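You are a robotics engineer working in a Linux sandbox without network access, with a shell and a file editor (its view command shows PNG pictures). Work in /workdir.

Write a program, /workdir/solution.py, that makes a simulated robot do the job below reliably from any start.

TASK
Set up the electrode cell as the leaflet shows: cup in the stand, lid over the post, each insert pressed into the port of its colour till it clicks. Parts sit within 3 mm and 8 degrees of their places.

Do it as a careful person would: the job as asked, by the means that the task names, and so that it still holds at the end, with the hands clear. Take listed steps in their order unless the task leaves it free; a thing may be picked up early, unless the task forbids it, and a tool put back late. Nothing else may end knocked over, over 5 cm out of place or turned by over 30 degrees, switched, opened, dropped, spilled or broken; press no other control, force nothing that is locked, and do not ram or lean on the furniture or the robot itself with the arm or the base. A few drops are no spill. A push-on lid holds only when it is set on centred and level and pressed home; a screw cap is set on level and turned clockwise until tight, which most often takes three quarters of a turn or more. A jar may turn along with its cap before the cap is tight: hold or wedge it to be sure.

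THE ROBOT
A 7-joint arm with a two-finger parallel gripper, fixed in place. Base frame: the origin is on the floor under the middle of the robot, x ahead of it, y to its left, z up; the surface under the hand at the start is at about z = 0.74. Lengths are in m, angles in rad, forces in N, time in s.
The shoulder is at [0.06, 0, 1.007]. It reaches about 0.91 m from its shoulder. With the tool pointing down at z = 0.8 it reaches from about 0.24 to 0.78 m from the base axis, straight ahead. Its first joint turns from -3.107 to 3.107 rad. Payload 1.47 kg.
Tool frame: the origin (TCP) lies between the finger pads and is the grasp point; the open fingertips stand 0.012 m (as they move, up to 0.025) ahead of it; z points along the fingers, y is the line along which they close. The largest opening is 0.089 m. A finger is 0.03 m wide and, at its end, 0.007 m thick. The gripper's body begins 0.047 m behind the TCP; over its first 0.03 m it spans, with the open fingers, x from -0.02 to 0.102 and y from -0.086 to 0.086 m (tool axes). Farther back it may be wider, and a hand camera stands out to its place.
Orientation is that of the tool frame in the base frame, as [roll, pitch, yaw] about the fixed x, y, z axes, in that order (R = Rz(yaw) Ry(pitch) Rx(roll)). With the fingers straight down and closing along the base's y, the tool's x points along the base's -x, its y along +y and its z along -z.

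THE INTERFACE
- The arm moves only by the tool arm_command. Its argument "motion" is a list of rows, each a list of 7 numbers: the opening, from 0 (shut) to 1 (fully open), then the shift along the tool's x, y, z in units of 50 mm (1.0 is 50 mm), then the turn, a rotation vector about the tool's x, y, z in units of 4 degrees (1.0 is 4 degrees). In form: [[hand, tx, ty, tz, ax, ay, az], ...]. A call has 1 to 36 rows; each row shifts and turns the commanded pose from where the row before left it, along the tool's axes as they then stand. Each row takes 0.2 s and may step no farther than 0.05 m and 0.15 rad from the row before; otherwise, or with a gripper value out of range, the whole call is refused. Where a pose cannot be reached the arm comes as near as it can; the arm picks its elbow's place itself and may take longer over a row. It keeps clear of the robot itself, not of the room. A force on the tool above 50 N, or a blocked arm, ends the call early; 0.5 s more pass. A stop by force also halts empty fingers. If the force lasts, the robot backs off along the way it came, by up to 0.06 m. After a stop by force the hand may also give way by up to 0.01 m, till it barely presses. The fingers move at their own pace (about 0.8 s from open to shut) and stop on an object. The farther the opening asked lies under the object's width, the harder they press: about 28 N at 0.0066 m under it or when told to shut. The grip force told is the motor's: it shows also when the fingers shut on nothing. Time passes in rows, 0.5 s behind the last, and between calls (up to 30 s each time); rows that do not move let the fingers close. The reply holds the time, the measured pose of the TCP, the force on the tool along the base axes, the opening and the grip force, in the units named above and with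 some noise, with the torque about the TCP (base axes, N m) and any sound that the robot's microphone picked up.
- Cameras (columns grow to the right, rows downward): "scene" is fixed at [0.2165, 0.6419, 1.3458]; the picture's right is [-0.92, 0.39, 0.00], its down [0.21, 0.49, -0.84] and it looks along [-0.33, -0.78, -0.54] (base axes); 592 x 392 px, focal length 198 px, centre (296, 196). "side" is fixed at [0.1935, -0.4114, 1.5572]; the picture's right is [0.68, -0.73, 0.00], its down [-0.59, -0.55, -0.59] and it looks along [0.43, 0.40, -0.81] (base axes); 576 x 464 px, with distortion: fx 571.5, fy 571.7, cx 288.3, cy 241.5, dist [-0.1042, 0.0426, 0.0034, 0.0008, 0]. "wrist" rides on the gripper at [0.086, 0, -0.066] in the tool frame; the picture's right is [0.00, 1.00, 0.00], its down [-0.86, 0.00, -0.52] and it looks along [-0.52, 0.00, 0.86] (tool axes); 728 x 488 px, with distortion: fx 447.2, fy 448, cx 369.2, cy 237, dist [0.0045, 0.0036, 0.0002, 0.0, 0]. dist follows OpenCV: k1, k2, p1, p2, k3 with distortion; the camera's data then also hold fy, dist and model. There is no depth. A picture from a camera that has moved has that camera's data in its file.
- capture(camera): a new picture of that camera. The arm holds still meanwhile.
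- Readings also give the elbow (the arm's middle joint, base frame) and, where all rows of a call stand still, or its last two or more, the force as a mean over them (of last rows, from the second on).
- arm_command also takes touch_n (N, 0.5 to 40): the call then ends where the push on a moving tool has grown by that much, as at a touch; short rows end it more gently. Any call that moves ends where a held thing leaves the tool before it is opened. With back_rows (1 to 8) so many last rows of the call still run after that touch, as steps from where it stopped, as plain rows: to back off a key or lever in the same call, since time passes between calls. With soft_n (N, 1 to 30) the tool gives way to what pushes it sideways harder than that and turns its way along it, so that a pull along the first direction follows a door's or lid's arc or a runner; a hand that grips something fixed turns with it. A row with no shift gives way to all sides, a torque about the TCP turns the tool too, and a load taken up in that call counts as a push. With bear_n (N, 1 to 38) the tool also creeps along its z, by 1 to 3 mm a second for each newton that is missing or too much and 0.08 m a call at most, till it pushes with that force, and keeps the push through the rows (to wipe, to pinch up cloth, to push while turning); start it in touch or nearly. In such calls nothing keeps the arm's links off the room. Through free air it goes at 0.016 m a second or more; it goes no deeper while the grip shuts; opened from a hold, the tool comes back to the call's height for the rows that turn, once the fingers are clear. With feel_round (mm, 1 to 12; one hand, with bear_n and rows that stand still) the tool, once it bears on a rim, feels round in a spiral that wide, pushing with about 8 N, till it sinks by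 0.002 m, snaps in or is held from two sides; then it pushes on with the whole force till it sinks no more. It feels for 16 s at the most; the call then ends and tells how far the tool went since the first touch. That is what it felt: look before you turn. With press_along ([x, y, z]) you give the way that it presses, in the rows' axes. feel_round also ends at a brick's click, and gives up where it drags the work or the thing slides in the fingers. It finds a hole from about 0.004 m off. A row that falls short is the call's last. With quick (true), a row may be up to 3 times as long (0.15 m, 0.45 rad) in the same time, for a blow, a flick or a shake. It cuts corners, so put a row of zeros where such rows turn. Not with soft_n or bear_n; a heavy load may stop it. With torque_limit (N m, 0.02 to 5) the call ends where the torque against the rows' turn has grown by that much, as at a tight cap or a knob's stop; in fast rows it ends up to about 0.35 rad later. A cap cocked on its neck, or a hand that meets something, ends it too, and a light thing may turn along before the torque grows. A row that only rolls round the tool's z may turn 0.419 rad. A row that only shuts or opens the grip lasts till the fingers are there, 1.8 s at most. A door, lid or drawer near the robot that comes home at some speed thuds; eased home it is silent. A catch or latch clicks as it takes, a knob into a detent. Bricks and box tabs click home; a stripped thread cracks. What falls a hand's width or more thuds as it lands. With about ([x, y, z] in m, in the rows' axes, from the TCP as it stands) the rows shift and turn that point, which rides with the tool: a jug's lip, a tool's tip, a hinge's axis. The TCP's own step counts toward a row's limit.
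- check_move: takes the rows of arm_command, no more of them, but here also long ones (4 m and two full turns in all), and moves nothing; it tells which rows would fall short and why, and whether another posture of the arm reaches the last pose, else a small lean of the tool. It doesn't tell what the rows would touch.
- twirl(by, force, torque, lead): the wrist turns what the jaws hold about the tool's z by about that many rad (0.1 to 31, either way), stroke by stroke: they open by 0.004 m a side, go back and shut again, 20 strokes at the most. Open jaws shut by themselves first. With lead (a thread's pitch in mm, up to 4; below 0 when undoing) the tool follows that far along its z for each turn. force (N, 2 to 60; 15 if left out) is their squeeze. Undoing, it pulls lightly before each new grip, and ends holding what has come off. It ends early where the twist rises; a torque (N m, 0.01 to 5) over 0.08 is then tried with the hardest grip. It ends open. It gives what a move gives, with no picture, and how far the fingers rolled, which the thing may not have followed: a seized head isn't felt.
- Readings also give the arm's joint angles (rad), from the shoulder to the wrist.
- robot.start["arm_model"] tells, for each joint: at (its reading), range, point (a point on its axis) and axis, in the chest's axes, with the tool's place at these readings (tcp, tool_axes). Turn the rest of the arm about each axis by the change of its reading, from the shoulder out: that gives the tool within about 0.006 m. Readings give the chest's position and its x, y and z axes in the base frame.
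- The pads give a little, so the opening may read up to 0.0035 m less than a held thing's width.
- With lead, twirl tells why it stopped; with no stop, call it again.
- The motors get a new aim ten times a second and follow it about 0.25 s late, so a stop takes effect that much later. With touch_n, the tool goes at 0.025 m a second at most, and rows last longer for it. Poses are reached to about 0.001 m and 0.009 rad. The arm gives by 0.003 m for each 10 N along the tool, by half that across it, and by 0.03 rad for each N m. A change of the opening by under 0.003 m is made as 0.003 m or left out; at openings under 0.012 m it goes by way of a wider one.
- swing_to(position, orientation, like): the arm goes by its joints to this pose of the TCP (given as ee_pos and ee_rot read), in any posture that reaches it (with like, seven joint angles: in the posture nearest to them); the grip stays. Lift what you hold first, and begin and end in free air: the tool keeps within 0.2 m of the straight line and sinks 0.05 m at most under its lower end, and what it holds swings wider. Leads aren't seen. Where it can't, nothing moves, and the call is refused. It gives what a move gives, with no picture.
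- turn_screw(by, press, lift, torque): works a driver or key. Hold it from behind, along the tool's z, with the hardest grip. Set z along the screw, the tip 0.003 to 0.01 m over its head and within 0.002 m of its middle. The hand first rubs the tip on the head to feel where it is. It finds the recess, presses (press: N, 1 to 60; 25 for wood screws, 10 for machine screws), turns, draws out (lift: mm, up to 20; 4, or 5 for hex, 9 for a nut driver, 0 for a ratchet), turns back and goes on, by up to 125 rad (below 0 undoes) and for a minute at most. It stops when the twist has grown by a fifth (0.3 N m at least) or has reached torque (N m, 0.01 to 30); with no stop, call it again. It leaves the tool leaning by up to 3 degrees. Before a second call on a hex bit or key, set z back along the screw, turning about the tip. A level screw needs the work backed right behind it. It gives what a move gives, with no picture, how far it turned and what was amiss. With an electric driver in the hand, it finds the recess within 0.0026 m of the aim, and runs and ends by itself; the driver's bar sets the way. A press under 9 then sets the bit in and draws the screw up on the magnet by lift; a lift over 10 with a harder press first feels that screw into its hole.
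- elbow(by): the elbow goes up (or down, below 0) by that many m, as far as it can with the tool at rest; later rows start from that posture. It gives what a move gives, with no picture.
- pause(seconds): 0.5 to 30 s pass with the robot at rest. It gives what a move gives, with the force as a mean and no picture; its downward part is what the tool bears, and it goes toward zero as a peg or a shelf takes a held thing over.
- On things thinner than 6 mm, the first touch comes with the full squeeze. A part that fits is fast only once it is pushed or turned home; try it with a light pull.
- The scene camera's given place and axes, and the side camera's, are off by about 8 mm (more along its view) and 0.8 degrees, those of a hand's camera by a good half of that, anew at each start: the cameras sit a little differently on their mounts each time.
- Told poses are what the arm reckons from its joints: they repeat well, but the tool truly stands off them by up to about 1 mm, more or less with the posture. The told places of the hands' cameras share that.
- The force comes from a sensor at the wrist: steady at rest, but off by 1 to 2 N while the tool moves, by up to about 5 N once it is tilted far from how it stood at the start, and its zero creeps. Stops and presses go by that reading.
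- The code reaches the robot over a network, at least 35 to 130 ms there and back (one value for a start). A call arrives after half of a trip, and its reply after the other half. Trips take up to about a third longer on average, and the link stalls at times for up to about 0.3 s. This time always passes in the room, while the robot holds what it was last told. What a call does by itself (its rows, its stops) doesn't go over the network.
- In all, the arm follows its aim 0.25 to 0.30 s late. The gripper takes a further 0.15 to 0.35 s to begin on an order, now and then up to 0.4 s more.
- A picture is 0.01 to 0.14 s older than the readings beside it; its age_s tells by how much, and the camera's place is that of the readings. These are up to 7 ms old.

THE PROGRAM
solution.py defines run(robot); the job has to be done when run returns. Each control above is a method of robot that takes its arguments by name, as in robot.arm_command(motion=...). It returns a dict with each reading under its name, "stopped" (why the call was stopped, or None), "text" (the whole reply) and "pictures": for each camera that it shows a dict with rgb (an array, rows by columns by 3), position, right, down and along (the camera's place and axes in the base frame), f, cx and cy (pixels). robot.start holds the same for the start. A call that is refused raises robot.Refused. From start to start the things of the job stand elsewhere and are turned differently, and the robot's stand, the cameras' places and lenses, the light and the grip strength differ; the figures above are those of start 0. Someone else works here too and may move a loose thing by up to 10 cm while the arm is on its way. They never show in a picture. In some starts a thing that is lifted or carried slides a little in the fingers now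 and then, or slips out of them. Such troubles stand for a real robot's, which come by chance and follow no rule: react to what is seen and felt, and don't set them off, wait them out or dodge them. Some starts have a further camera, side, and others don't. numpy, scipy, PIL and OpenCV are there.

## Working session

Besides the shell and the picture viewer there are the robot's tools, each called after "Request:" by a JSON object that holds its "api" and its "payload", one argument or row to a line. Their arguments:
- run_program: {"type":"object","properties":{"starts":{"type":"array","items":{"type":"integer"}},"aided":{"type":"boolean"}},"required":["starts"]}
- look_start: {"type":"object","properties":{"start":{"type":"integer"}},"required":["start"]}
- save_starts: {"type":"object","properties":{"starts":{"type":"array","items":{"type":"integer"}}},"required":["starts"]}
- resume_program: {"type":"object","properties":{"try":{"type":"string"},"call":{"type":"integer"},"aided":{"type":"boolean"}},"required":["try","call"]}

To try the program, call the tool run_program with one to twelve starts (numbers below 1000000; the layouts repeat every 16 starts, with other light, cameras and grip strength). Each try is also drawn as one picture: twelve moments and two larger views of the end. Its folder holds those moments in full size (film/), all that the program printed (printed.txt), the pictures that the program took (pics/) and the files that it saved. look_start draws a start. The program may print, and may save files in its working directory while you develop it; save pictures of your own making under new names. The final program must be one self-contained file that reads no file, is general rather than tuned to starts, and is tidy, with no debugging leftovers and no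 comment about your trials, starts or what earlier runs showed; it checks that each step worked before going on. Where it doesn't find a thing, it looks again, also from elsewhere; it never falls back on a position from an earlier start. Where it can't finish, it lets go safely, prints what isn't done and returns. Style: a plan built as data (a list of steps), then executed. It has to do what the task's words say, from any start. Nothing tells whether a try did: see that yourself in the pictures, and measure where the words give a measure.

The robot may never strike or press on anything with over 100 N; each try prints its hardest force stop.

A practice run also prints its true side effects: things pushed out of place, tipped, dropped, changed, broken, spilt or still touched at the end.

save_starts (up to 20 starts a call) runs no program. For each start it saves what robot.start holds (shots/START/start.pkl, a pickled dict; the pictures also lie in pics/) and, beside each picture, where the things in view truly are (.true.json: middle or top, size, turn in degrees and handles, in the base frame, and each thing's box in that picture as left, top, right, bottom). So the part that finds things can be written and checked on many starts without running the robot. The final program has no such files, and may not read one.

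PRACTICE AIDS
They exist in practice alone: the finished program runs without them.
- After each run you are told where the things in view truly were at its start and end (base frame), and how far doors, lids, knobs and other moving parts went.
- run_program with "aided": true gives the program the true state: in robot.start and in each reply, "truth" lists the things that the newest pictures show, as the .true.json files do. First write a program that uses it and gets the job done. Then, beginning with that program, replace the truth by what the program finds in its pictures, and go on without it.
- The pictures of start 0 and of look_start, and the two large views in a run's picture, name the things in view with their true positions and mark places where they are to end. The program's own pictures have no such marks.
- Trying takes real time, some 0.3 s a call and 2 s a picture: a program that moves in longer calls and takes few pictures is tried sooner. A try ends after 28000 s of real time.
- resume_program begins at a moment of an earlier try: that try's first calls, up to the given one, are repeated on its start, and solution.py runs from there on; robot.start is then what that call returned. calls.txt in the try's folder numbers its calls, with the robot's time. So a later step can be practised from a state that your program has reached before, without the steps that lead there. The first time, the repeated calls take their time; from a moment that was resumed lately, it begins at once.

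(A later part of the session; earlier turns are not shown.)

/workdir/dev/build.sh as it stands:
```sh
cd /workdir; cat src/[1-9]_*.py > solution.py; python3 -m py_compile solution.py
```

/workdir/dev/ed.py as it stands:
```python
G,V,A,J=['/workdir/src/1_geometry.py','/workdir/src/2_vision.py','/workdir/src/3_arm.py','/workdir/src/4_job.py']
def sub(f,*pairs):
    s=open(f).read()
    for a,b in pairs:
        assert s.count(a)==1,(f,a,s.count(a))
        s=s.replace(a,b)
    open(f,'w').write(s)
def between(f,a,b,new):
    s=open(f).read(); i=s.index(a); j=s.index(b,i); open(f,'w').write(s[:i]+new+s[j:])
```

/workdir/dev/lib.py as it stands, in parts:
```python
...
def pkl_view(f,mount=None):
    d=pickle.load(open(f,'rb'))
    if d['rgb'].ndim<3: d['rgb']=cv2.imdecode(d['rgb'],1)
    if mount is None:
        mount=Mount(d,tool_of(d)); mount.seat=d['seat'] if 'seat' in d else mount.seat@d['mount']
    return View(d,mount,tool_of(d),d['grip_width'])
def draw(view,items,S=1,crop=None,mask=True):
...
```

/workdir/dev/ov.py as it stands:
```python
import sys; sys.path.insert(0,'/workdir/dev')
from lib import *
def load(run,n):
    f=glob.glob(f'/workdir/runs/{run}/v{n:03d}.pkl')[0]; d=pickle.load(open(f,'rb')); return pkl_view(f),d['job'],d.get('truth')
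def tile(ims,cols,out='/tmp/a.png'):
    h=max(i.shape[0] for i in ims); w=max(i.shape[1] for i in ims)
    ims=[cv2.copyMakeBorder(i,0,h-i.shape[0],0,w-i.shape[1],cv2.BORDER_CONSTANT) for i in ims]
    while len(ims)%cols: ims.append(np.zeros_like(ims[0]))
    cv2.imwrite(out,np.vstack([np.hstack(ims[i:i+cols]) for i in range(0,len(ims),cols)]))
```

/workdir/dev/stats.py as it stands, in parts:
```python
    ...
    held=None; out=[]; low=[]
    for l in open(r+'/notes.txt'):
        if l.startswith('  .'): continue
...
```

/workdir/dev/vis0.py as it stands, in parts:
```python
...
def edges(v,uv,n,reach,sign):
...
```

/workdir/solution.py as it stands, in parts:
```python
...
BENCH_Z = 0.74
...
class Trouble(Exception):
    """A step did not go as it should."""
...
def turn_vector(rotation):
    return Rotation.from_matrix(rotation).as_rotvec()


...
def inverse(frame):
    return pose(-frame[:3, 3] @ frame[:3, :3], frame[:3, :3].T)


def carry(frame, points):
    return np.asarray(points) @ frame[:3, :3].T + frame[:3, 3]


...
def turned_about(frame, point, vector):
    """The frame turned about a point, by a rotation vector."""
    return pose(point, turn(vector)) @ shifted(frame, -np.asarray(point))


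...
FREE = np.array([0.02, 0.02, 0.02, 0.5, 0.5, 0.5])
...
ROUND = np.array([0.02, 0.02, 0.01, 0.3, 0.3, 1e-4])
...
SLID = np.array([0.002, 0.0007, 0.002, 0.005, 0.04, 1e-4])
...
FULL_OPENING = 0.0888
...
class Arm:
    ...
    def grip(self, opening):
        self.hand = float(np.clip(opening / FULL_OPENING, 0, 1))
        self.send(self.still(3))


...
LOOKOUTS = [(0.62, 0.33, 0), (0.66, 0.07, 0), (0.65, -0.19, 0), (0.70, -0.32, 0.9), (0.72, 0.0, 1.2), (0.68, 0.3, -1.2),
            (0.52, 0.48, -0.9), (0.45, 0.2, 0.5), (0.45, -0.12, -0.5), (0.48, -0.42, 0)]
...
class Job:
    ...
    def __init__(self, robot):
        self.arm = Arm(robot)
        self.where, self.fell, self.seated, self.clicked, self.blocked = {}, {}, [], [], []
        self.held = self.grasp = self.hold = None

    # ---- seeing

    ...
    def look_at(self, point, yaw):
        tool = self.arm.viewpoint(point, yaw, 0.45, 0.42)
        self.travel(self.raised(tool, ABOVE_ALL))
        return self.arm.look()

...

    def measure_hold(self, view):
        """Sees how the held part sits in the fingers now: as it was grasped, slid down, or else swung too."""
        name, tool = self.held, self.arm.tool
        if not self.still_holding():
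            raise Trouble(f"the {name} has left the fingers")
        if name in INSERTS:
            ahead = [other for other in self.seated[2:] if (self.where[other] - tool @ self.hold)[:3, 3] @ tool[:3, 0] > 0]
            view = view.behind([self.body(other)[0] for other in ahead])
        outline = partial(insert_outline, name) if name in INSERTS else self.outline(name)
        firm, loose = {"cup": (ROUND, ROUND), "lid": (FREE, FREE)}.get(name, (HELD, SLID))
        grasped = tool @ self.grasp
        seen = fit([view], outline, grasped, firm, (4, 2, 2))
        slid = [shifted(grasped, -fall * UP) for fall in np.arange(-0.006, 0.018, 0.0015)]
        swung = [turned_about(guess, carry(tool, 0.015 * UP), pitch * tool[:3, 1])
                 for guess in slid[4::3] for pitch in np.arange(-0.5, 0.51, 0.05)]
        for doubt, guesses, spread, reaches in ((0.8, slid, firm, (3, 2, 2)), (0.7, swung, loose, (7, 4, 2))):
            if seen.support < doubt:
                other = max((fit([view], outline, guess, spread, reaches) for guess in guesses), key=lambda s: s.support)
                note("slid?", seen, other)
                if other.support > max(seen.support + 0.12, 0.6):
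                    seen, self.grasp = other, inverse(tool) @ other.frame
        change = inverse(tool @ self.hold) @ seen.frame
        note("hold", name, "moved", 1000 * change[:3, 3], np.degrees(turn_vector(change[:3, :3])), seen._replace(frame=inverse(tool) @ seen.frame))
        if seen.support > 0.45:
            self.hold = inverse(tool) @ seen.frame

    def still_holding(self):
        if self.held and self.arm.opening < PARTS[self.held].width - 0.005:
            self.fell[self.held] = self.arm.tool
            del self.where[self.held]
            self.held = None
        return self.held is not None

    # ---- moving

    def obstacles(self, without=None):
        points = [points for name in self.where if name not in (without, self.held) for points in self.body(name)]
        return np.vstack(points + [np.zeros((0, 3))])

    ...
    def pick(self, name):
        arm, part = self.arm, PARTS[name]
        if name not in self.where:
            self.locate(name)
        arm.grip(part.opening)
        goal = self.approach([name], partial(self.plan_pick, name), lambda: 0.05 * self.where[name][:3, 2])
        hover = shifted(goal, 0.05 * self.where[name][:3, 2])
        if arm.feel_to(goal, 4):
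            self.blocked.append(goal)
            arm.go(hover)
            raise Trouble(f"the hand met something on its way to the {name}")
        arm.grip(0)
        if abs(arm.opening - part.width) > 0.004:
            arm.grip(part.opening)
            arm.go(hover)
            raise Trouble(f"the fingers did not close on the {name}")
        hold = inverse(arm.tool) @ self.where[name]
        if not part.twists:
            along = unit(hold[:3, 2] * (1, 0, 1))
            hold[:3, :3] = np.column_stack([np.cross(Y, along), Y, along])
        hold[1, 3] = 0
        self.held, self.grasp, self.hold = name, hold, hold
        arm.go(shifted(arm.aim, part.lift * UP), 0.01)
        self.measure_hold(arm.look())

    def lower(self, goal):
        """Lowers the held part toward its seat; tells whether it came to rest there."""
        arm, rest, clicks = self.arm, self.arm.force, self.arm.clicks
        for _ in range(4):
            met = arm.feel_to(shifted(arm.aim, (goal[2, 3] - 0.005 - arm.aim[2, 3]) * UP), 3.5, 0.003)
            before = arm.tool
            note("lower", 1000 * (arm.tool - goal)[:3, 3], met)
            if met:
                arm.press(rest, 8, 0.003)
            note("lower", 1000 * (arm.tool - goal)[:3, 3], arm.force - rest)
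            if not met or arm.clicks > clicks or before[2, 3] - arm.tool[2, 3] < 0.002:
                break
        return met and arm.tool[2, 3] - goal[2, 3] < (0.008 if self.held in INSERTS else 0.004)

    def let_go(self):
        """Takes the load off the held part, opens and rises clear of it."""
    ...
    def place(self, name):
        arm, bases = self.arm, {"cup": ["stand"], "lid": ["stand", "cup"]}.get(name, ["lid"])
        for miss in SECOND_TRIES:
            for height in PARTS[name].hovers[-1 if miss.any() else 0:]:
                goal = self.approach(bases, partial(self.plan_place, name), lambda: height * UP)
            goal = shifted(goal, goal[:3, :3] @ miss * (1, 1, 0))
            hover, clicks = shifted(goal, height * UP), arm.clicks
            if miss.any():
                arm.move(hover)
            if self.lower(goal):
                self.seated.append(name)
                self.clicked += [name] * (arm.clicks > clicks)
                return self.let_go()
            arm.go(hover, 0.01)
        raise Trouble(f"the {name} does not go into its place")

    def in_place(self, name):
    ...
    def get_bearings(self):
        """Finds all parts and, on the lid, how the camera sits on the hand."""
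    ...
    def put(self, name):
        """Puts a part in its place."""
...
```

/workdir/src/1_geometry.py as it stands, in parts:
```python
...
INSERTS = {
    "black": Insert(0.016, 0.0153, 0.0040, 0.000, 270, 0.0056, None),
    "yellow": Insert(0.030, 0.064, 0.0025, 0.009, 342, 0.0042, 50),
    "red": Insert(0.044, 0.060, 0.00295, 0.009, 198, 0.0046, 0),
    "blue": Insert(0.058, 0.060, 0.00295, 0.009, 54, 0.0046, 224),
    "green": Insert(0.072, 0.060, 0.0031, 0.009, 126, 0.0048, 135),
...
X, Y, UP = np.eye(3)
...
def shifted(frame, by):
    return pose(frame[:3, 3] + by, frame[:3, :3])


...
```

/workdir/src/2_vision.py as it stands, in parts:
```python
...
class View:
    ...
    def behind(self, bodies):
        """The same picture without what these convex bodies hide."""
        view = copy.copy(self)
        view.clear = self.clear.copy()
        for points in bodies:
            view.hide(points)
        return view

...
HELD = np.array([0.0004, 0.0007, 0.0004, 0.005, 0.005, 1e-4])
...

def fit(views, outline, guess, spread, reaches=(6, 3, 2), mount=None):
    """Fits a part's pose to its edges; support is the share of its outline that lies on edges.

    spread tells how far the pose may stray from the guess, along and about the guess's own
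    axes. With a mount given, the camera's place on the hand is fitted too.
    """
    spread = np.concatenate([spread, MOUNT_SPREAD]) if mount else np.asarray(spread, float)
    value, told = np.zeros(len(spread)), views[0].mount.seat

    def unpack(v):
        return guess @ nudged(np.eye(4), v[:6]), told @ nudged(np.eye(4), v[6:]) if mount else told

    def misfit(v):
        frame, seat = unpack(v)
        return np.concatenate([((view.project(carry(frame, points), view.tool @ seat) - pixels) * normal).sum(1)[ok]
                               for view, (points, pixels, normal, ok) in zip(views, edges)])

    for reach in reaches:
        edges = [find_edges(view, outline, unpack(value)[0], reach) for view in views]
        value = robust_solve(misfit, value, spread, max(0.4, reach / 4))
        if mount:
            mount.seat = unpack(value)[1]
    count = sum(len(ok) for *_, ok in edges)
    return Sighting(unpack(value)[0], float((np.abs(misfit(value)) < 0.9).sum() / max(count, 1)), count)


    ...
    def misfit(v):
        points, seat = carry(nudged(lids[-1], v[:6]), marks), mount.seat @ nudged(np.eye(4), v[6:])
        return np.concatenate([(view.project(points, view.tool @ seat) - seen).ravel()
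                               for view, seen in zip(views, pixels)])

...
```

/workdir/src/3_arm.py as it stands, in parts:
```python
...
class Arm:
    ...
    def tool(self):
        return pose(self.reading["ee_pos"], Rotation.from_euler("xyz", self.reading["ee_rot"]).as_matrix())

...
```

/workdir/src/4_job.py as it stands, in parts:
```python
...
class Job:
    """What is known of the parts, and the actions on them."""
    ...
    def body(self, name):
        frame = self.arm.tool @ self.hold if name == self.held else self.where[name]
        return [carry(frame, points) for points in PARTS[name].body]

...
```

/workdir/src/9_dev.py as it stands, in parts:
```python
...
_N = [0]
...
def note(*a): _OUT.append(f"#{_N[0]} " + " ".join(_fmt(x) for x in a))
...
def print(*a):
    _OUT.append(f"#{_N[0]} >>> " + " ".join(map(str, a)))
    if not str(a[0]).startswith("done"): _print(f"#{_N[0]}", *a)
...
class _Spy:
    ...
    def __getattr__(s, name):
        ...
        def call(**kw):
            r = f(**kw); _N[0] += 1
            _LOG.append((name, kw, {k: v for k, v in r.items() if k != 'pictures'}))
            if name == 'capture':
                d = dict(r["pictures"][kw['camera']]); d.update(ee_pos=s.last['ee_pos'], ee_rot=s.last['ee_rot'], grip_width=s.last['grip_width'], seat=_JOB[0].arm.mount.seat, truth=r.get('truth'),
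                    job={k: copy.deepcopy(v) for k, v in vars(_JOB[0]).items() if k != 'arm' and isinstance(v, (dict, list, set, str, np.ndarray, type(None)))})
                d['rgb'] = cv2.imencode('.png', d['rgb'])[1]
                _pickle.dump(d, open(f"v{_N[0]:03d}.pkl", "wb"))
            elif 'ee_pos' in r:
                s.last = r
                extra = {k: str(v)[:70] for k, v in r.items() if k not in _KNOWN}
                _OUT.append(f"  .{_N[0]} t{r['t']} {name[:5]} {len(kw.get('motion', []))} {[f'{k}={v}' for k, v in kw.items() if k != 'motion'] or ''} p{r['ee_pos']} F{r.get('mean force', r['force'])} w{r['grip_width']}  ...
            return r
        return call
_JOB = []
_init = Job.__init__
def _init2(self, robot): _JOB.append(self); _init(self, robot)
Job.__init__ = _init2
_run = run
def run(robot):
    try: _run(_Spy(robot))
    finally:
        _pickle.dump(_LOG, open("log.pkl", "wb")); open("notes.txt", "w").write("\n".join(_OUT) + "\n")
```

```bash
cd /workdir; grep -B6 -A1 'left the tool; the commanded pose is now the measured o.}' runs/010_start107/notes.txt runs/010_start109/notes.txt runs/010_start117/notes.txt | cut -d: -f2- | sed 's/runs.010_start//;s/notes.txt//' | cut -c1-170
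```

```text
107/-#133 track yellow [598.7 -176.7 814.5] h-0.0 z[0.000 -0.001] s0.96/74 [598.7 -176.7 814.5] h-0.0 z[0.000 -0.001] s0.96/74
107/-#133 plan pick yellow [0.0 -2.8 42.8] h90.0 z[0.000 0.149] 0.772 (0.13 1.16)
107/-#133 approach ['yellow'] (-1.04 0.63 -1.69) 0.369
107/-  .134 t228.0 arm_c 3  p[0.5992, -0.1791, 0.9077] F[-0.59, 0.47, 0.08] w0.0213 g0.0 j7 0.991 
107/-  .135 t231.6 arm_c 15 ['touch_n=4'] p[0.5992, -0.1796, 0.8578] F[-0.19, 0.14, -0.16] w0.0213 g0.1 j7 0.953 
107/-  .136 t233.4 arm_c 3  p[0.5993, -0.1796, 0.8579] F[-0.09, 0.11, -0.05] w0.0129 g28.0 j7 0.953 
  .137 t235.6 arm_c 10  p[0.599, -0.1792, 0.9332] F[-0.5, 0.3, -0.6] w0.0 g20.4 j7 1.011 {'stopped in row 8': 'the held thing left the tool; the commanded pose is now the
 the hand was stopped on its way: stopped in row 8: the held thing left the tool; the commanded pose is now the measured one
--
109/-#81 track lid [562.7 185.6 767.4] h27.6 z[0.001 -0.005] s0.99/346 [562.7 185.6 767.4] h27.6 z[0.001 -0.005] s0.99/346
109/-#81 plan pick lid [-0.0 -0.0 11.2] h-90.0 z[0.000 -0.000] 0.256 (0.19 -1.70)
109/-#81 approach ['lid'] (0.37 -0.71 -0.36) 0.557
109/-  .82 t131.4 arm_c 3  p[0.5625, 0.1859, 0.8292] F[0.28, 0.32, 0.02] w0.072 g0.0 j7 -1.878 
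109/-  .83 t135.0 arm_c 15 ['touch_n=4'] p[0.5623, 0.1856, 0.7793] F[0.44, -0.04, 0.01] w0.072 g0.1 j7 -1.929 
109/-  .84 t137.2 arm_c 3  p[0.5623, 0.1856, 0.7795] F[0.26, 0.03, 0.18] w0.058 g27.7 j7 -1.929 
  .85 t139.4 arm_c 7  p[0.563, 0.1856, 0.8196] F[0.11, 0.15, -0.08] w0.0039 g0.0 j7 -1.888 {'stopped in row 7': 'the held thing left the tool; the commanded pose is now t
 the hand was stopped on its way: stopped in row 7: the held thing left the tool; the commanded pose is now the measured one
--
109/-#93 approach ['lid'] (0.71 0.10 -1.03) 0.714
109/-  .94 t154.4 arm_c 3  p[0.5682, 0.1809, 0.8288] F[0.31, -0.12, 0.24] w0.0723 g0.1 j7 -1.89 
109/-  .95 t158.0 arm_c 15 ['touch_n=4'] p[0.5677, 0.1813, 0.7793] F[0.37, -0.05, -0.1] w0.0723 g0.0 j7 -1.937 
109/-  .96 t160.4 arm_c 3  p[0.5677, 0.1813, 0.7796] F[0.21, -0.1, 0.13] w0.058 g28.1 j7 -1.937 
109/-  .97 t162.3 arm_c 7  p[0.5676, 0.1811, 0.8193] F[-0.04, -0.04, -0.63] w0.058 g28.0 j7 -1.897 
109/-#98 hold lid moved (-0.35 0.13 0.07) (-0.001 -0.08 -0.031) [-0.1 -0.3 12.0] h-89.9 z[-0.002 0.002] s0.97/320
  .99 t163.8 arm_c 5  p[0.5679, 0.1809, 0.9032] F[-0.2, 0.3, 0.0] w0.0408 g1.7 j7 -1.833 {'stopped in row 4': 'the held thing left the tool; the commanded pose is now the
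 the hand was stopped on its way: stopped in row 4: the held thing left the tool; the commanded pose is now the measured one
--
117/-#79 approach ['lid'] (0.39 -0.028 -0.48) 0.304
117/-  .80 t130.8 arm_c 3  p[0.6496, 0.1108, 0.8288] F[-0.04, -0.05, -0.1] w0.0721 g0.1 j7 -1.346 
117/-  .81 t134.3 arm_c 15 ['touch_n=4'] p[0.65, 0.1108, 0.7789] F[-0.12, 0.07, 0.02] w0.0721 g0.0 j7 -1.337 
117/-  .82 t136.1 arm_c 3  p[0.65, 0.1108, 0.7791] F[-0.25, 0.04, 0.1] w0.058 g27.9 j7 -1.337 
117/-  .83 t138.1 arm_c 7  p[0.6498, 0.1104, 0.8193] F[-0.21, 0.19, -0.9] w0.058 g27.6 j7 -1.342 
117/-#84 hold lid moved (0.12 0.11 0.040) (0.046 -0.07 -0.08) [0.3 0.1 12.3] h-90.2 z[-0.003 0.004] s0.97/320
  .85 t139.8 arm_c 5  p[0.6494, 0.1109, 0.9023] F[-0.1, 0.1, -0.1] w0.0 g3.1 j7 -1.354 {'stopped in row 4': 'the held thing left the tool; the commanded pose is now the m
 the hand was stopped on its way: stopped in row 4: the held thing left the tool; the commanded pose is now the measured one
```

```bash
cd /workdir; export OMP_NUM_THREADS=1; cat > /tmp/t.py <<'E'
import sys; sys.path.insert(0,'/workdir/dev')
from ov import *
ims=[]
for n,m in ((315,319),(319,319),(321,321),(340,340)):
    v,j,_=load('010_start108',n); _,j2,_=load('010_start108',m)
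    f=v.tool@j2['hold']
    ims.append(draw(v,[(partial(insert_outline,'green'),f)],3,(300,150,440,420)))
tile(ims,4)
E
python3 /tmp/t.py
```

```text
(no output)
```

View /tmp/a.png

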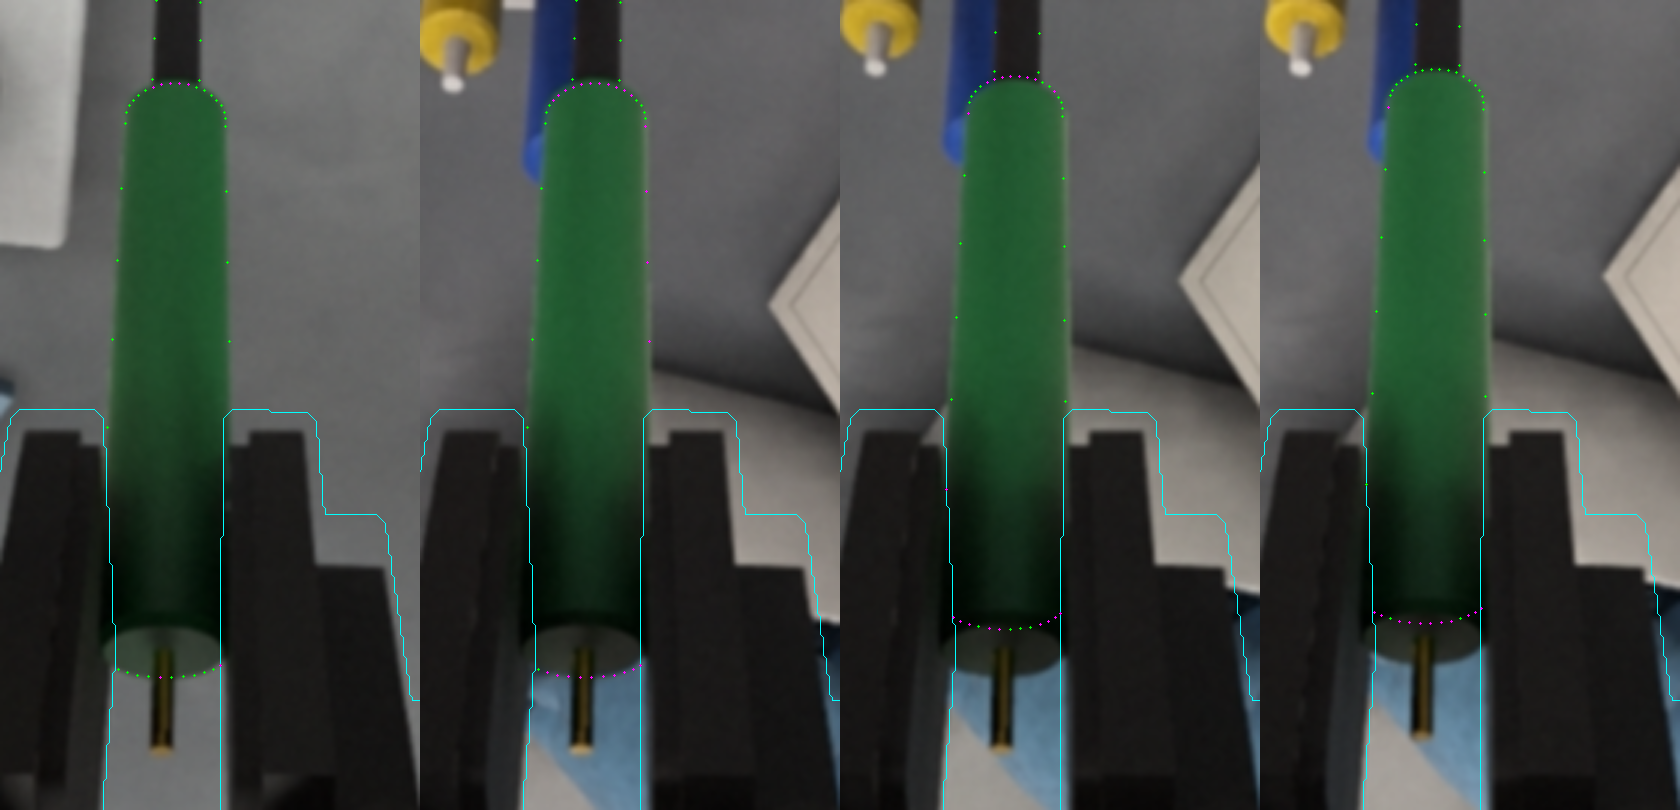

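```bash
cd /workdir; cat dev/t_hold.py; grep -v '^  \.' runs/010_start105/notes.txt | grep -E 'lower|hold (cup|lid)|slid' | head -20 | cut -c1-190
```

```text
from ov import *
np.set_printoptions(suppress=True,linewidth=200,precision=2)
from collections import defaultdict
S=defaultdict(list); rng=np.random.default_rng(0)
class R: start=pickle.load(open('/workdir/shots/12/start.pkl','rb'))
for run in sorted(os.path.basename(r) for r in glob.glob('/workdir/runs/'+sys.argv[1])):
    first={}
    for f in sorted(glob.glob(f'/workdir/runs/{run}/v*.pkl')):
        n=int(f[-7:-4]); d=pickle.load(open(f,'rb')); j=d['job']; c=j['held']
        if c not in INSERTS: continue
        first.setdefault(c,[j['grasp'],0]); first[c][1]+=1
        if first[c][1]!=2: continue
        v=pkl_view(f); job=Job(R); vars(job).update(j); job.arm.reading=dict(ee_pos=d['ee_pos'],ee_rot=d['ee_rot'],grip_width=d['grip_width']); job.arm.mount=v.mount
        g=first[c][0]; tip=lambda h:carry(h,-INSERTS[c].stem*UP)
        s=best_of([fit([v],partial(insert_outline,c),v.tool@g,HELD,r) for r in ((3,2,2),(6,4,2))],0,0); S[c,'support'].append(s.support)
        job.grasp=job.hold=g; job.measure_hold(v); ref=job.hold; S[c,'none'].append(1e3*np.linalg.norm(tip(ref)-tip(g)))
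        for kind in ('axial','mixed'):
            dz=rng.uniform(.001,.009); wrong=shifted(g,dz*g[:3,2])
            if kind=='mixed': wrong=turned_about(shifted(wrong,rng.normal(0,.001)*X),.015*UP,rng.normal(0,.12)*Y)
            job.grasp=job.hold=wrong; job.measure_hold(v); e=(tip(job.hold)-tip(ref))@ref[:3,:3]*1e3
            S[c,kind].append(np.hypot(*e[:2]))
for k in sorted(S): print(k,np.percentile(S[k],[0,10,50,75,90,100]))
#43 hold cup moved (0.05 -0.24 -0.30) (0.21 0.12 -0.000) [1.8 -0.2 -1.6] h-0.0 z[0.146 -0.004] s1.00/72
#47 slid? [597.2 19.3 935.2] h180.0 z[-0.023 0.063] s0.23/94 [600.4 17.8 937.3] h-180.0 z[0.004 0.000] s1.00/101
#47 hold cup moved (0.50 0.031 -5.97) (-0.15 -0.22 0.000) [0.4 -0.2 4.2] h-0.0 z[0.150 -0.001] s1.00/101
#49 hold cup moved (0.004 0.001 -0.004) (0.009 -0.001 0.000) [0.4 -0.2 4.2] h-0.0 z[0.150 -0.001] s1.00/101
#52 hold cup moved (0.019 -0.001 -0.020) (-0.011 -0.022 0.000) [0.4 -0.2 4.2] h-0.0 z[0.150 -0.001] s1.00/101
#54 lower (0.12 -0.05 17.41) True
#58 lower (-0.28 0.048 13.81) (-0.45 -0.34 0.09)
#59 lower (-0.08 -0.15 1.21) True
#63 lower (-0.08 -0.05 1.21) (-3.31 -0.050 8.47)
#77 hold lid moved (-0.18 -0.05 0.13) (0.12 0.30 -0.29) [-0.2 -0.2 12.0] h-89.9 z[-0.003 0.001] s0.95/320
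#81 hold lid moved (-0.008 -0.025 -0.024) (-0.041 -0.013 0.010) [-0.2 -0.2 12.0] h-89.9 z[-0.002 0.001] s0.98/320
#83 lower (-0.25 0.24 22.12) True
#87 lower (-0.75 0.34 18.52) (-1.79 -0.14 1.96)
#88 lower (-0.45 0.036 8.92) True
#93 lower (-0.85 -0.06 8.62) (-2.28 0.17 9.03)
#96 slid? [601.2 17.4 877.7] h-90.5 z[-0.051 -0.003] s0.21/319 [601.1 17.4 877.6] h-90.5 z[-0.045 -0.003] s0.21/320
#96 slid? [601.2 17.4 877.7] h-90.5 z[-0.051 -0.003] s0.21/319 [599.5 17.4 878.3] h-90.5 z[-0.243 0.004] s0.91/317
#96 hold lid moved (-0.010 -1.57 0.22) (13.92 -0.16 0.14) [-1.8 -0.2 11.8] h-90.1 z[-0.243 -0.002] s0.91/317
#100 hold lid moved (-0.007 0.034 0.017) (-0.07 0.013 -0.024) [-1.8 -0.2 11.8] h-90.0 z[-0.241 -0.002] s0.97/317
#102 lower (0.57 0.35 1.61) True
```

```bash
cd /workdir; export OMP_NUM_THREADS=1; PYTHONPATH=dev python3 - <<'E'
from ed import *
sub(V,
('def fit(views, outline, guess, spread, reaches=(6, 3, 2), mount=None):','def fit(views, outline, guess, spread, reaches=(6, 3, 2), mount=None, slack=0.9):'),
('''    """Fits a part's pose to its edges; support is the share of its outline that lies on edges.
''','''    """Fits a part's pose to its edges; support is the share of its outline within slack pixels of one.
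'''),
('(np.abs(misfit(value)) < 0.9)','(np.abs(misfit(value)) < slack)'))
E
cat > dev/t_hold2.py <<'E'
from ov import *
np.set_printoptions(suppress=True,linewidth=200,precision=2)
from collections import defaultdict
S=defaultdict(list); rng=np.random.default_rng(0)
class R: start=pickle.load(open('/workdir/shots/12/start.pkl','rb'))
for run in sorted(os.path.basename(r) for p in sys.argv[1:] for r in glob.glob('/workdir/runs/'+p)):
    first={}
    for f in sorted(glob.glob(f'/workdir/runs/{run}/v*.pkl')):
        n=int(f[-7:-4]); d=pickle.load(open(f,'rb')); j=d['job']; c=j['held']
        if c not in INSERTS: continue
        first.setdefault(c,[j['grasp'],0]); first[c][1]+=1
        if first[c][1]>3: continue
        v=pkl_view(f); job=Job(R); vars(job).update(j); job.arm.reading=dict(ee_pos=d['ee_pos'],ee_rot=d['ee_rot'],grip_width=d['grip_width']); job.arm.mount=v.mount
        g=first[c][0]; tool=v.tool
        ahead = [o for o in job.seated[2:] if (job.where[o] - tool @ g)[:3, 3] @ tool[:3, 0] > 0]
        for tag,vv in (('m',v.behind([job.body(o)[0] for o in ahead])),('u',v)):
          for dz in (0,.002,.005):
            s=fit([vv],partial(insert_outline,c),shifted(v.tool@g,dz*UP),HELD,(4,2,2),slack=1.8); S[c,tag,dz].append(s.support)
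            if dz==0 and s.support<.78: print(run,n,c,tag,round(s.support,2),s.count)
for k in sorted(S): print(k,len(S[k]),np.percentile(S[k],[0,2,10,50,90,100]))
E
cd dev; time python3 t_hold2.py '009*' '010*'
```

```text
009_start12 305 green m 0.78 49
009_start18 296 green m 0.71 45
009_start18 296 green u 0.68 65
009_start3 254 blue m 0.75 63
009_start3 254 blue u 0.75 63
010_start108 319 green m 0.78 45
('black', 'm', 0) 46 [0.89 0.89 0.93 0.99 1.   1.  ]
('black', 'm', 0.002) 46 [0.35 0.38 0.88 0.98 1.   1.  ]
('black', 'm', 0.005) 46 [0.19 0.22 0.32 0.4  0.44 0.46]
('black', 'u', 0) 46 [0.89 0.89 0.93 0.99 1.   1.  ]
('black', 'u', 0.002) 46 [0.35 0.38 0.88 0.98 1.   1.  ]
('black', 'u', 0.005) 46 [0.19 0.22 0.32 0.4  0.44 0.46]
('blue', 'm', 0) 47 [0.75 0.8  0.87 0.92 0.95 0.97]
('blue', 'm', 0.002) 47 [0.62 0.63 0.75 0.89 0.95 0.95]
('blue', 'm', 0.005) 47 [0.51 0.55 0.57 0.62 0.68 0.72]
('blue', 'u', 0) 47 [0.75 0.8  0.87 0.92 0.95 0.97]
('blue', 'u', 0.002) 47 [0.62 0.63 0.75 0.89 0.95 0.95]
('blue', 'u', 0.005) 47 [0.51 0.55 0.57 0.62 0.68 0.72]
('green', 'm', 0) 50 [0.71 0.77 0.86 0.92 0.95 0.99]
('green', 'm', 0.002) 50 [0.49 0.73 0.79 0.86 0.94 0.99]
('green', 'm', 0.005) 50 [0.4  0.46 0.53 0.67 0.73 0.82]
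('green', 'u', 0) 50 [0.68 0.83 0.86 0.92 0.95 0.99]
('green', 'u', 0.002) 50 [0.48 0.78 0.8  0.85 0.94 0.99]
('green', 'u', 0.005) 50 [0.41 0.48 0.54 0.67 0.73 0.82]
('red', 'm', 0) 50 [0.85 0.87 0.9  0.95 0.97 0.98]
('red', 'm', 0.002) 50 [0.75 0.77 0.82 0.92 0.95 0.98]
('red', 'm', 0.005) 50 [0.41 0.46 0.48 0.57 0.63 0.66]
('red', 'u', 0) 50 [0.85 0.87 0.9  0.95 0.97 0.98]
('red', 'u', 0.002) 50 [0.75 0.77 0.82 0.92 0.95 0.98]
('red', 'u', 0.005) 50 [0.41 0.46 0.48 0.57 0.63 0.66]
('yellow', 'm', 0) 49 [0.87 0.87 0.9  0.93 0.95 0.95]
('yellow', 'm', 0.002) 49 [0.61 0.61 0.65 0.92 0.95 0.95]
('yellow', 'm', 0.005) 49 [0.44 0.47 0.51 0.6  0.66 0.69]
('yellow', 'u', 0) 49 [0.87 0.87 0.9  0.93 0.95 0.95]
('yellow', 'u', 0.002) 49 [0.61 0.61 0.65 0.92 0.95 0.95]
('yellow', 'u', 0.005) 49 [0.44 0.47 0.51 0.6  0.66 0.69]
real	0m17.953s
user	0m16.352s
sys	0m0.668s
```

```bash
cd /workdir; export OMP_NUM_THREADS=1; cat > /tmp/t.py <<'E'
import sys; sys.path.insert(0,'/workdir/dev')
from ov import *
ims=[]
for run,n,c in (('009_start18',296,'green'),('009_start3',254,'blue'),('009_start12',305,'green'),('010_start108',319,'green'),('010_start102',None,'yellow'),('010_start102',None,'black')):
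    if n is None:
        n=[int(f[-7:-4]) for f in sorted(glob.glob(f'/workdir/runs/{run}/v*.pkl')) if pickle.load(open(f,'rb'))['job']['held']==c][1]
    v,j,_=load(run,n)
    f=v.tool@j['grasp']
    ims.append(draw(v,[(partial(insert_outline,c),f)],2,(305,70,435,450),mask=False))
tile(ims,6)
E
python3 /tmp/t.py
```

```text
(no output)
```

View /tmp/a.png

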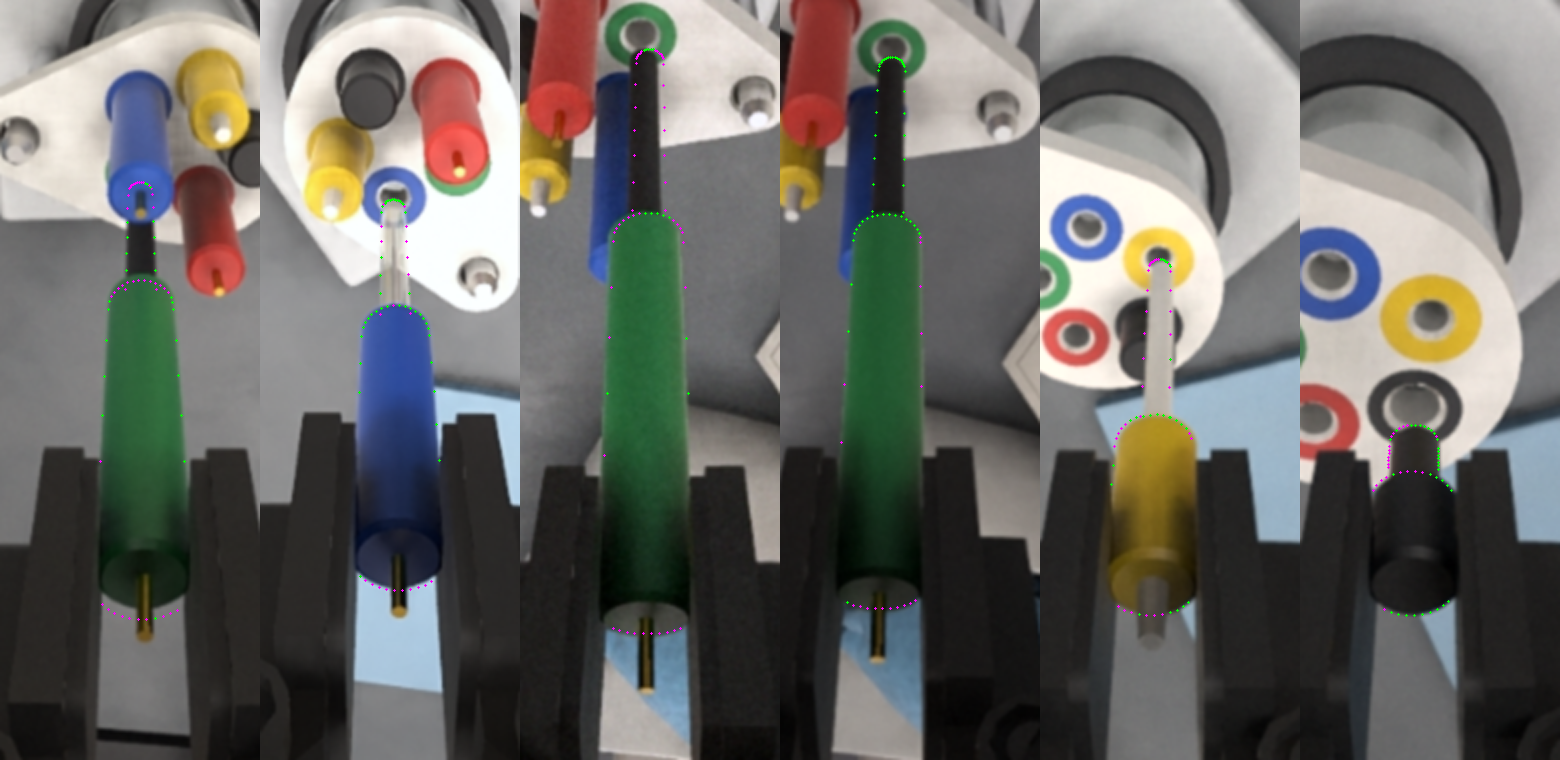

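```bash
cd /workdir; export OMP_NUM_THREADS=1; PYTHONPATH=dev python3 - <<'E'
from ed import *
between(J,'    def measure_hold(self, view):','    def still_holding(self):','''    def measure_hold(self, view):
        """Sees how the held part sits in the fingers: as it was grasped, unless it has plainly slid or swung."""
        name, tool = self.held, self.arm.tool
        if not self.still_holding():
            raise Trouble(f"the {name} has left the fingers")
        if name in INSERTS:
            ahead = [other for other in self.seated[2:] if (self.where[other] - tool @ self.hold)[:3, 3] @ tool[:3, 0] > 0]
            view = view.behind([self.body(other)[0] for other in ahead])
        outline = partial(insert_outline, name) if name in INSERTS else self.outline(name)
        firm, loose = {"cup": (ROUND, ROUND), "lid": (FREE, FREE)}.get(name, (HELD, SLID))
        grasped = tool @ self.grasp
        seen = fit([view], outline, grasped, firm, (4, 2, 2), slack=1.6)
        slid = [shifted(grasped, -fall * UP) for fall in ([0] if self.felt else np.arange(-0.006, 0.018, 0.0015))]
        swung = [turned_about(guess, carry(tool, 0.015 * UP), pitch * tool[:3, 1])
                 for guess in slid[::4] for pitch in np.arange(-0.5, 0.51, 0.05)]
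        for lead, guesses, spread, reaches in ((0.1, slid, firm, (3, 2, 2)),
                                               (0.12 if self.felt else 0.28, swung, loose, (7, 4, 2))):
            if seen.support < min(1 - lead, 0.85):
                other = max((fit([view], outline, guess, spread, reaches, slack=1.6) for guess in guesses),
                            key=lambda s: s.support)
                note("slid?", seen, other)
                if other.support > max(seen.support + lead, 0.65):
                    seen, self.grasp = other, inverse(tool) @ other.frame
        change = inverse(tool @ self.hold) @ seen.frame
        note("hold", name, "moved", 1000 * change[:3, 3], np.degrees(turn_vector(change[:3, :3])), seen._replace(frame=inverse(tool) @ seen.frame))
        if seen.support > 0.55:
            self.hold = inverse(tool) @ seen.frame

    def take_touch(self):
        """An insert's tip has met the lid beside its port: that tells how far down it sits in the fingers."""
        frame = self.arm.tool @ self.hold
        gap = carry(frame, -INSERTS[self.held].stem * UP)[2] - self.where["lid"][2, 3]
        note("touch", gap * 1000)
        if abs(gap) < 0.012:
            self.grasp = self.hold = inverse(self.arm.tool) @ shifted(frame, -gap * UP)
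            self.felt = True

''')
sub(J,
('''        self.held = self.grasp = self.hold = None
''','''        self.held = self.grasp = self.hold = None
        self.felt = False
'''),
('self.held, self.grasp, self.hold = name, hold, hold','self.held, self.grasp, self.hold, self.felt = name, hold, hold, False'),
('(goal[2, 3] - 0.005 - arm.aim[2, 3])','(goal[2, 3] - 0.015 - arm.aim[2, 3])'),
('''                return self.let_go()
''','''                return self.let_go()
            if name in INSERTS:
                self.take_touch()
'''))
# dev drop hook
s=open('/workdir/src/9_dev.py').read()
s=s.replace('''            r = f(**kw); _N[0] += 1
''','''            r = _drop(s, f, name, kw) or f(**kw); _N[0] += 1
''')
s=s.replace('''_JOB = []
''','''_JOB = []
_RNG = np.random.default_rng()
_DROPS = {}   # part -> metres of carrying after which the fingers open
_GONE = [0.0]
def _drop(s, f, name, kw):
    job = _JOB[0] if _JOB else None
    if name != 'arm_command' or job is None or job.held not in _DROPS: _GONE[0] = 0.0 if name == 'arm_command' else _GONE[0]; return None
    rows = kw['motion']
    for i, row in enumerate(rows):
        _GONE[0] += 0.05 * np.linalg.norm(row[1:4])
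        if _GONE[0] > _DROPS[job.held]:
            del _DROPS[job.held]; w = (job.arm.opening + 0.008) / 0.0888
            f(motion=rows[:max(i, 1)] + [[w] + r[1:] for r in rows[max(i, 1):i + 3]] + [[w, 0, 0, 0, 0, 0, 0]] * 2)
            r = dict(f(motion=[[0, 0, 0, 0, 0, 0, 0]] * 3)); r['stopped'] = 'practice drop'; _N[0] += 1
            note("DROP", job.held, r['ee_pos']); return r
''')
s=s.replace('''def run(robot):
    try: _run(_Spy(robot))''','''def run(robot):
    try: globals().get('_dev_run', _run)(_Spy(robot))''')
open('/workdir/src/9_dev.py','w').write(s)
E
cat > dev/x_land.py <<'E'

def _dev_run(robot):
    job = Job(robot); job.get_bearings()
    kind = _RNG.choice(['big', 'ins', 'ins'])
    def drop(name, lo, hi):
        _DROPS[name] = _RNG.uniform(lo, hi)
        try: job.put(name)
        except Trouble as t:
            job.still_holding()
            if name in job.fell:
                for yaw in (0, 1.4): job.look_at(np.array([*job.fell[name][:2, 3], BENCH_Z]), yaw)
    if kind == 'big':
        seat = dict(job.where)
        drop('cup', .06, .3)
        job.where['cup'] = job.seat('cup'); drop('lid', .08, .35)
    else:
        job.put('cup')
        for _ in range(3):
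            try: job.put('lid'); break
            except Trouble: job.still_holding()
        for c in INSERTS: drop(c, .09, .38)
    job.arm.grip(FULL_OPENING)
    for x, y, yaw in LOOKOUTS[:3]: job.look_at(np.array([x, y, BENCH_Z]), yaw)
E
sh dev/build.sh; cat dev/x_land.py >> solution.py; cd dev; sed -i 's/job.grasp=job.hold=g; job.measure_hold/job.felt=False; job.grasp=job.hold=g; job.measure_hold/' t_hold.py; time python3 t_hold.py '010*'
```

```text
('black', 'axial') [0.07 0.08 0.26 0.29 0.51 0.55]
('black', 'mixed') [0.02 0.04 0.38 1.29 1.83 2.16]
('black', 'none') [0.38 0.39 0.71 0.89 1.1  1.52]
('black', 'support') [0.84 0.85 0.89 0.91 0.94 0.96]
('blue', 'axial') [0.03 0.06 0.12 0.14 0.26 0.32]
('blue', 'mixed') [ 0.03  0.25  4.47  9.67 13.13 13.54]
('blue', 'none') [0.15 0.46 0.7  1.01 1.25 1.34]
('blue', 'support') [0.82 0.86 0.89 0.9  0.9  0.91]
('green', 'axial') [0.01 0.02 0.1  0.13 0.2  0.59]
('green', 'mixed') [0.03 0.04 0.2  0.92 3.35 7.52]
('green', 'none') [0.21 0.26 0.48 0.64 0.98 1.17]
('green', 'support') [0.72 0.76 0.86 0.9  0.91 0.92]
('red', 'axial') [0.06 0.06 0.09 0.17 0.2  0.21]
('red', 'mixed') [ 0.06  0.07  0.82  8.1  15.35 16.27]
('red', 'none') [0.39 0.42 0.51 0.59 0.65 0.83]
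('red', 'support') [0.8  0.82 0.85 0.9  0.93 0.97]
('yellow', 'axial') [0.01 0.03 0.11 0.21 0.24 0.65]
('yellow', 'mixed') [ 0.05  0.49  2.43  4.48 11.03 12.73]
('yellow', 'none') [0.18 0.25 0.64 0.85 1.01 1.11]
('yellow', 'support') [0.8  0.84 0.88 0.91 0.91 0.93]
real	0m43.183s
user	0m41.245s
sys	0m0.160s
```

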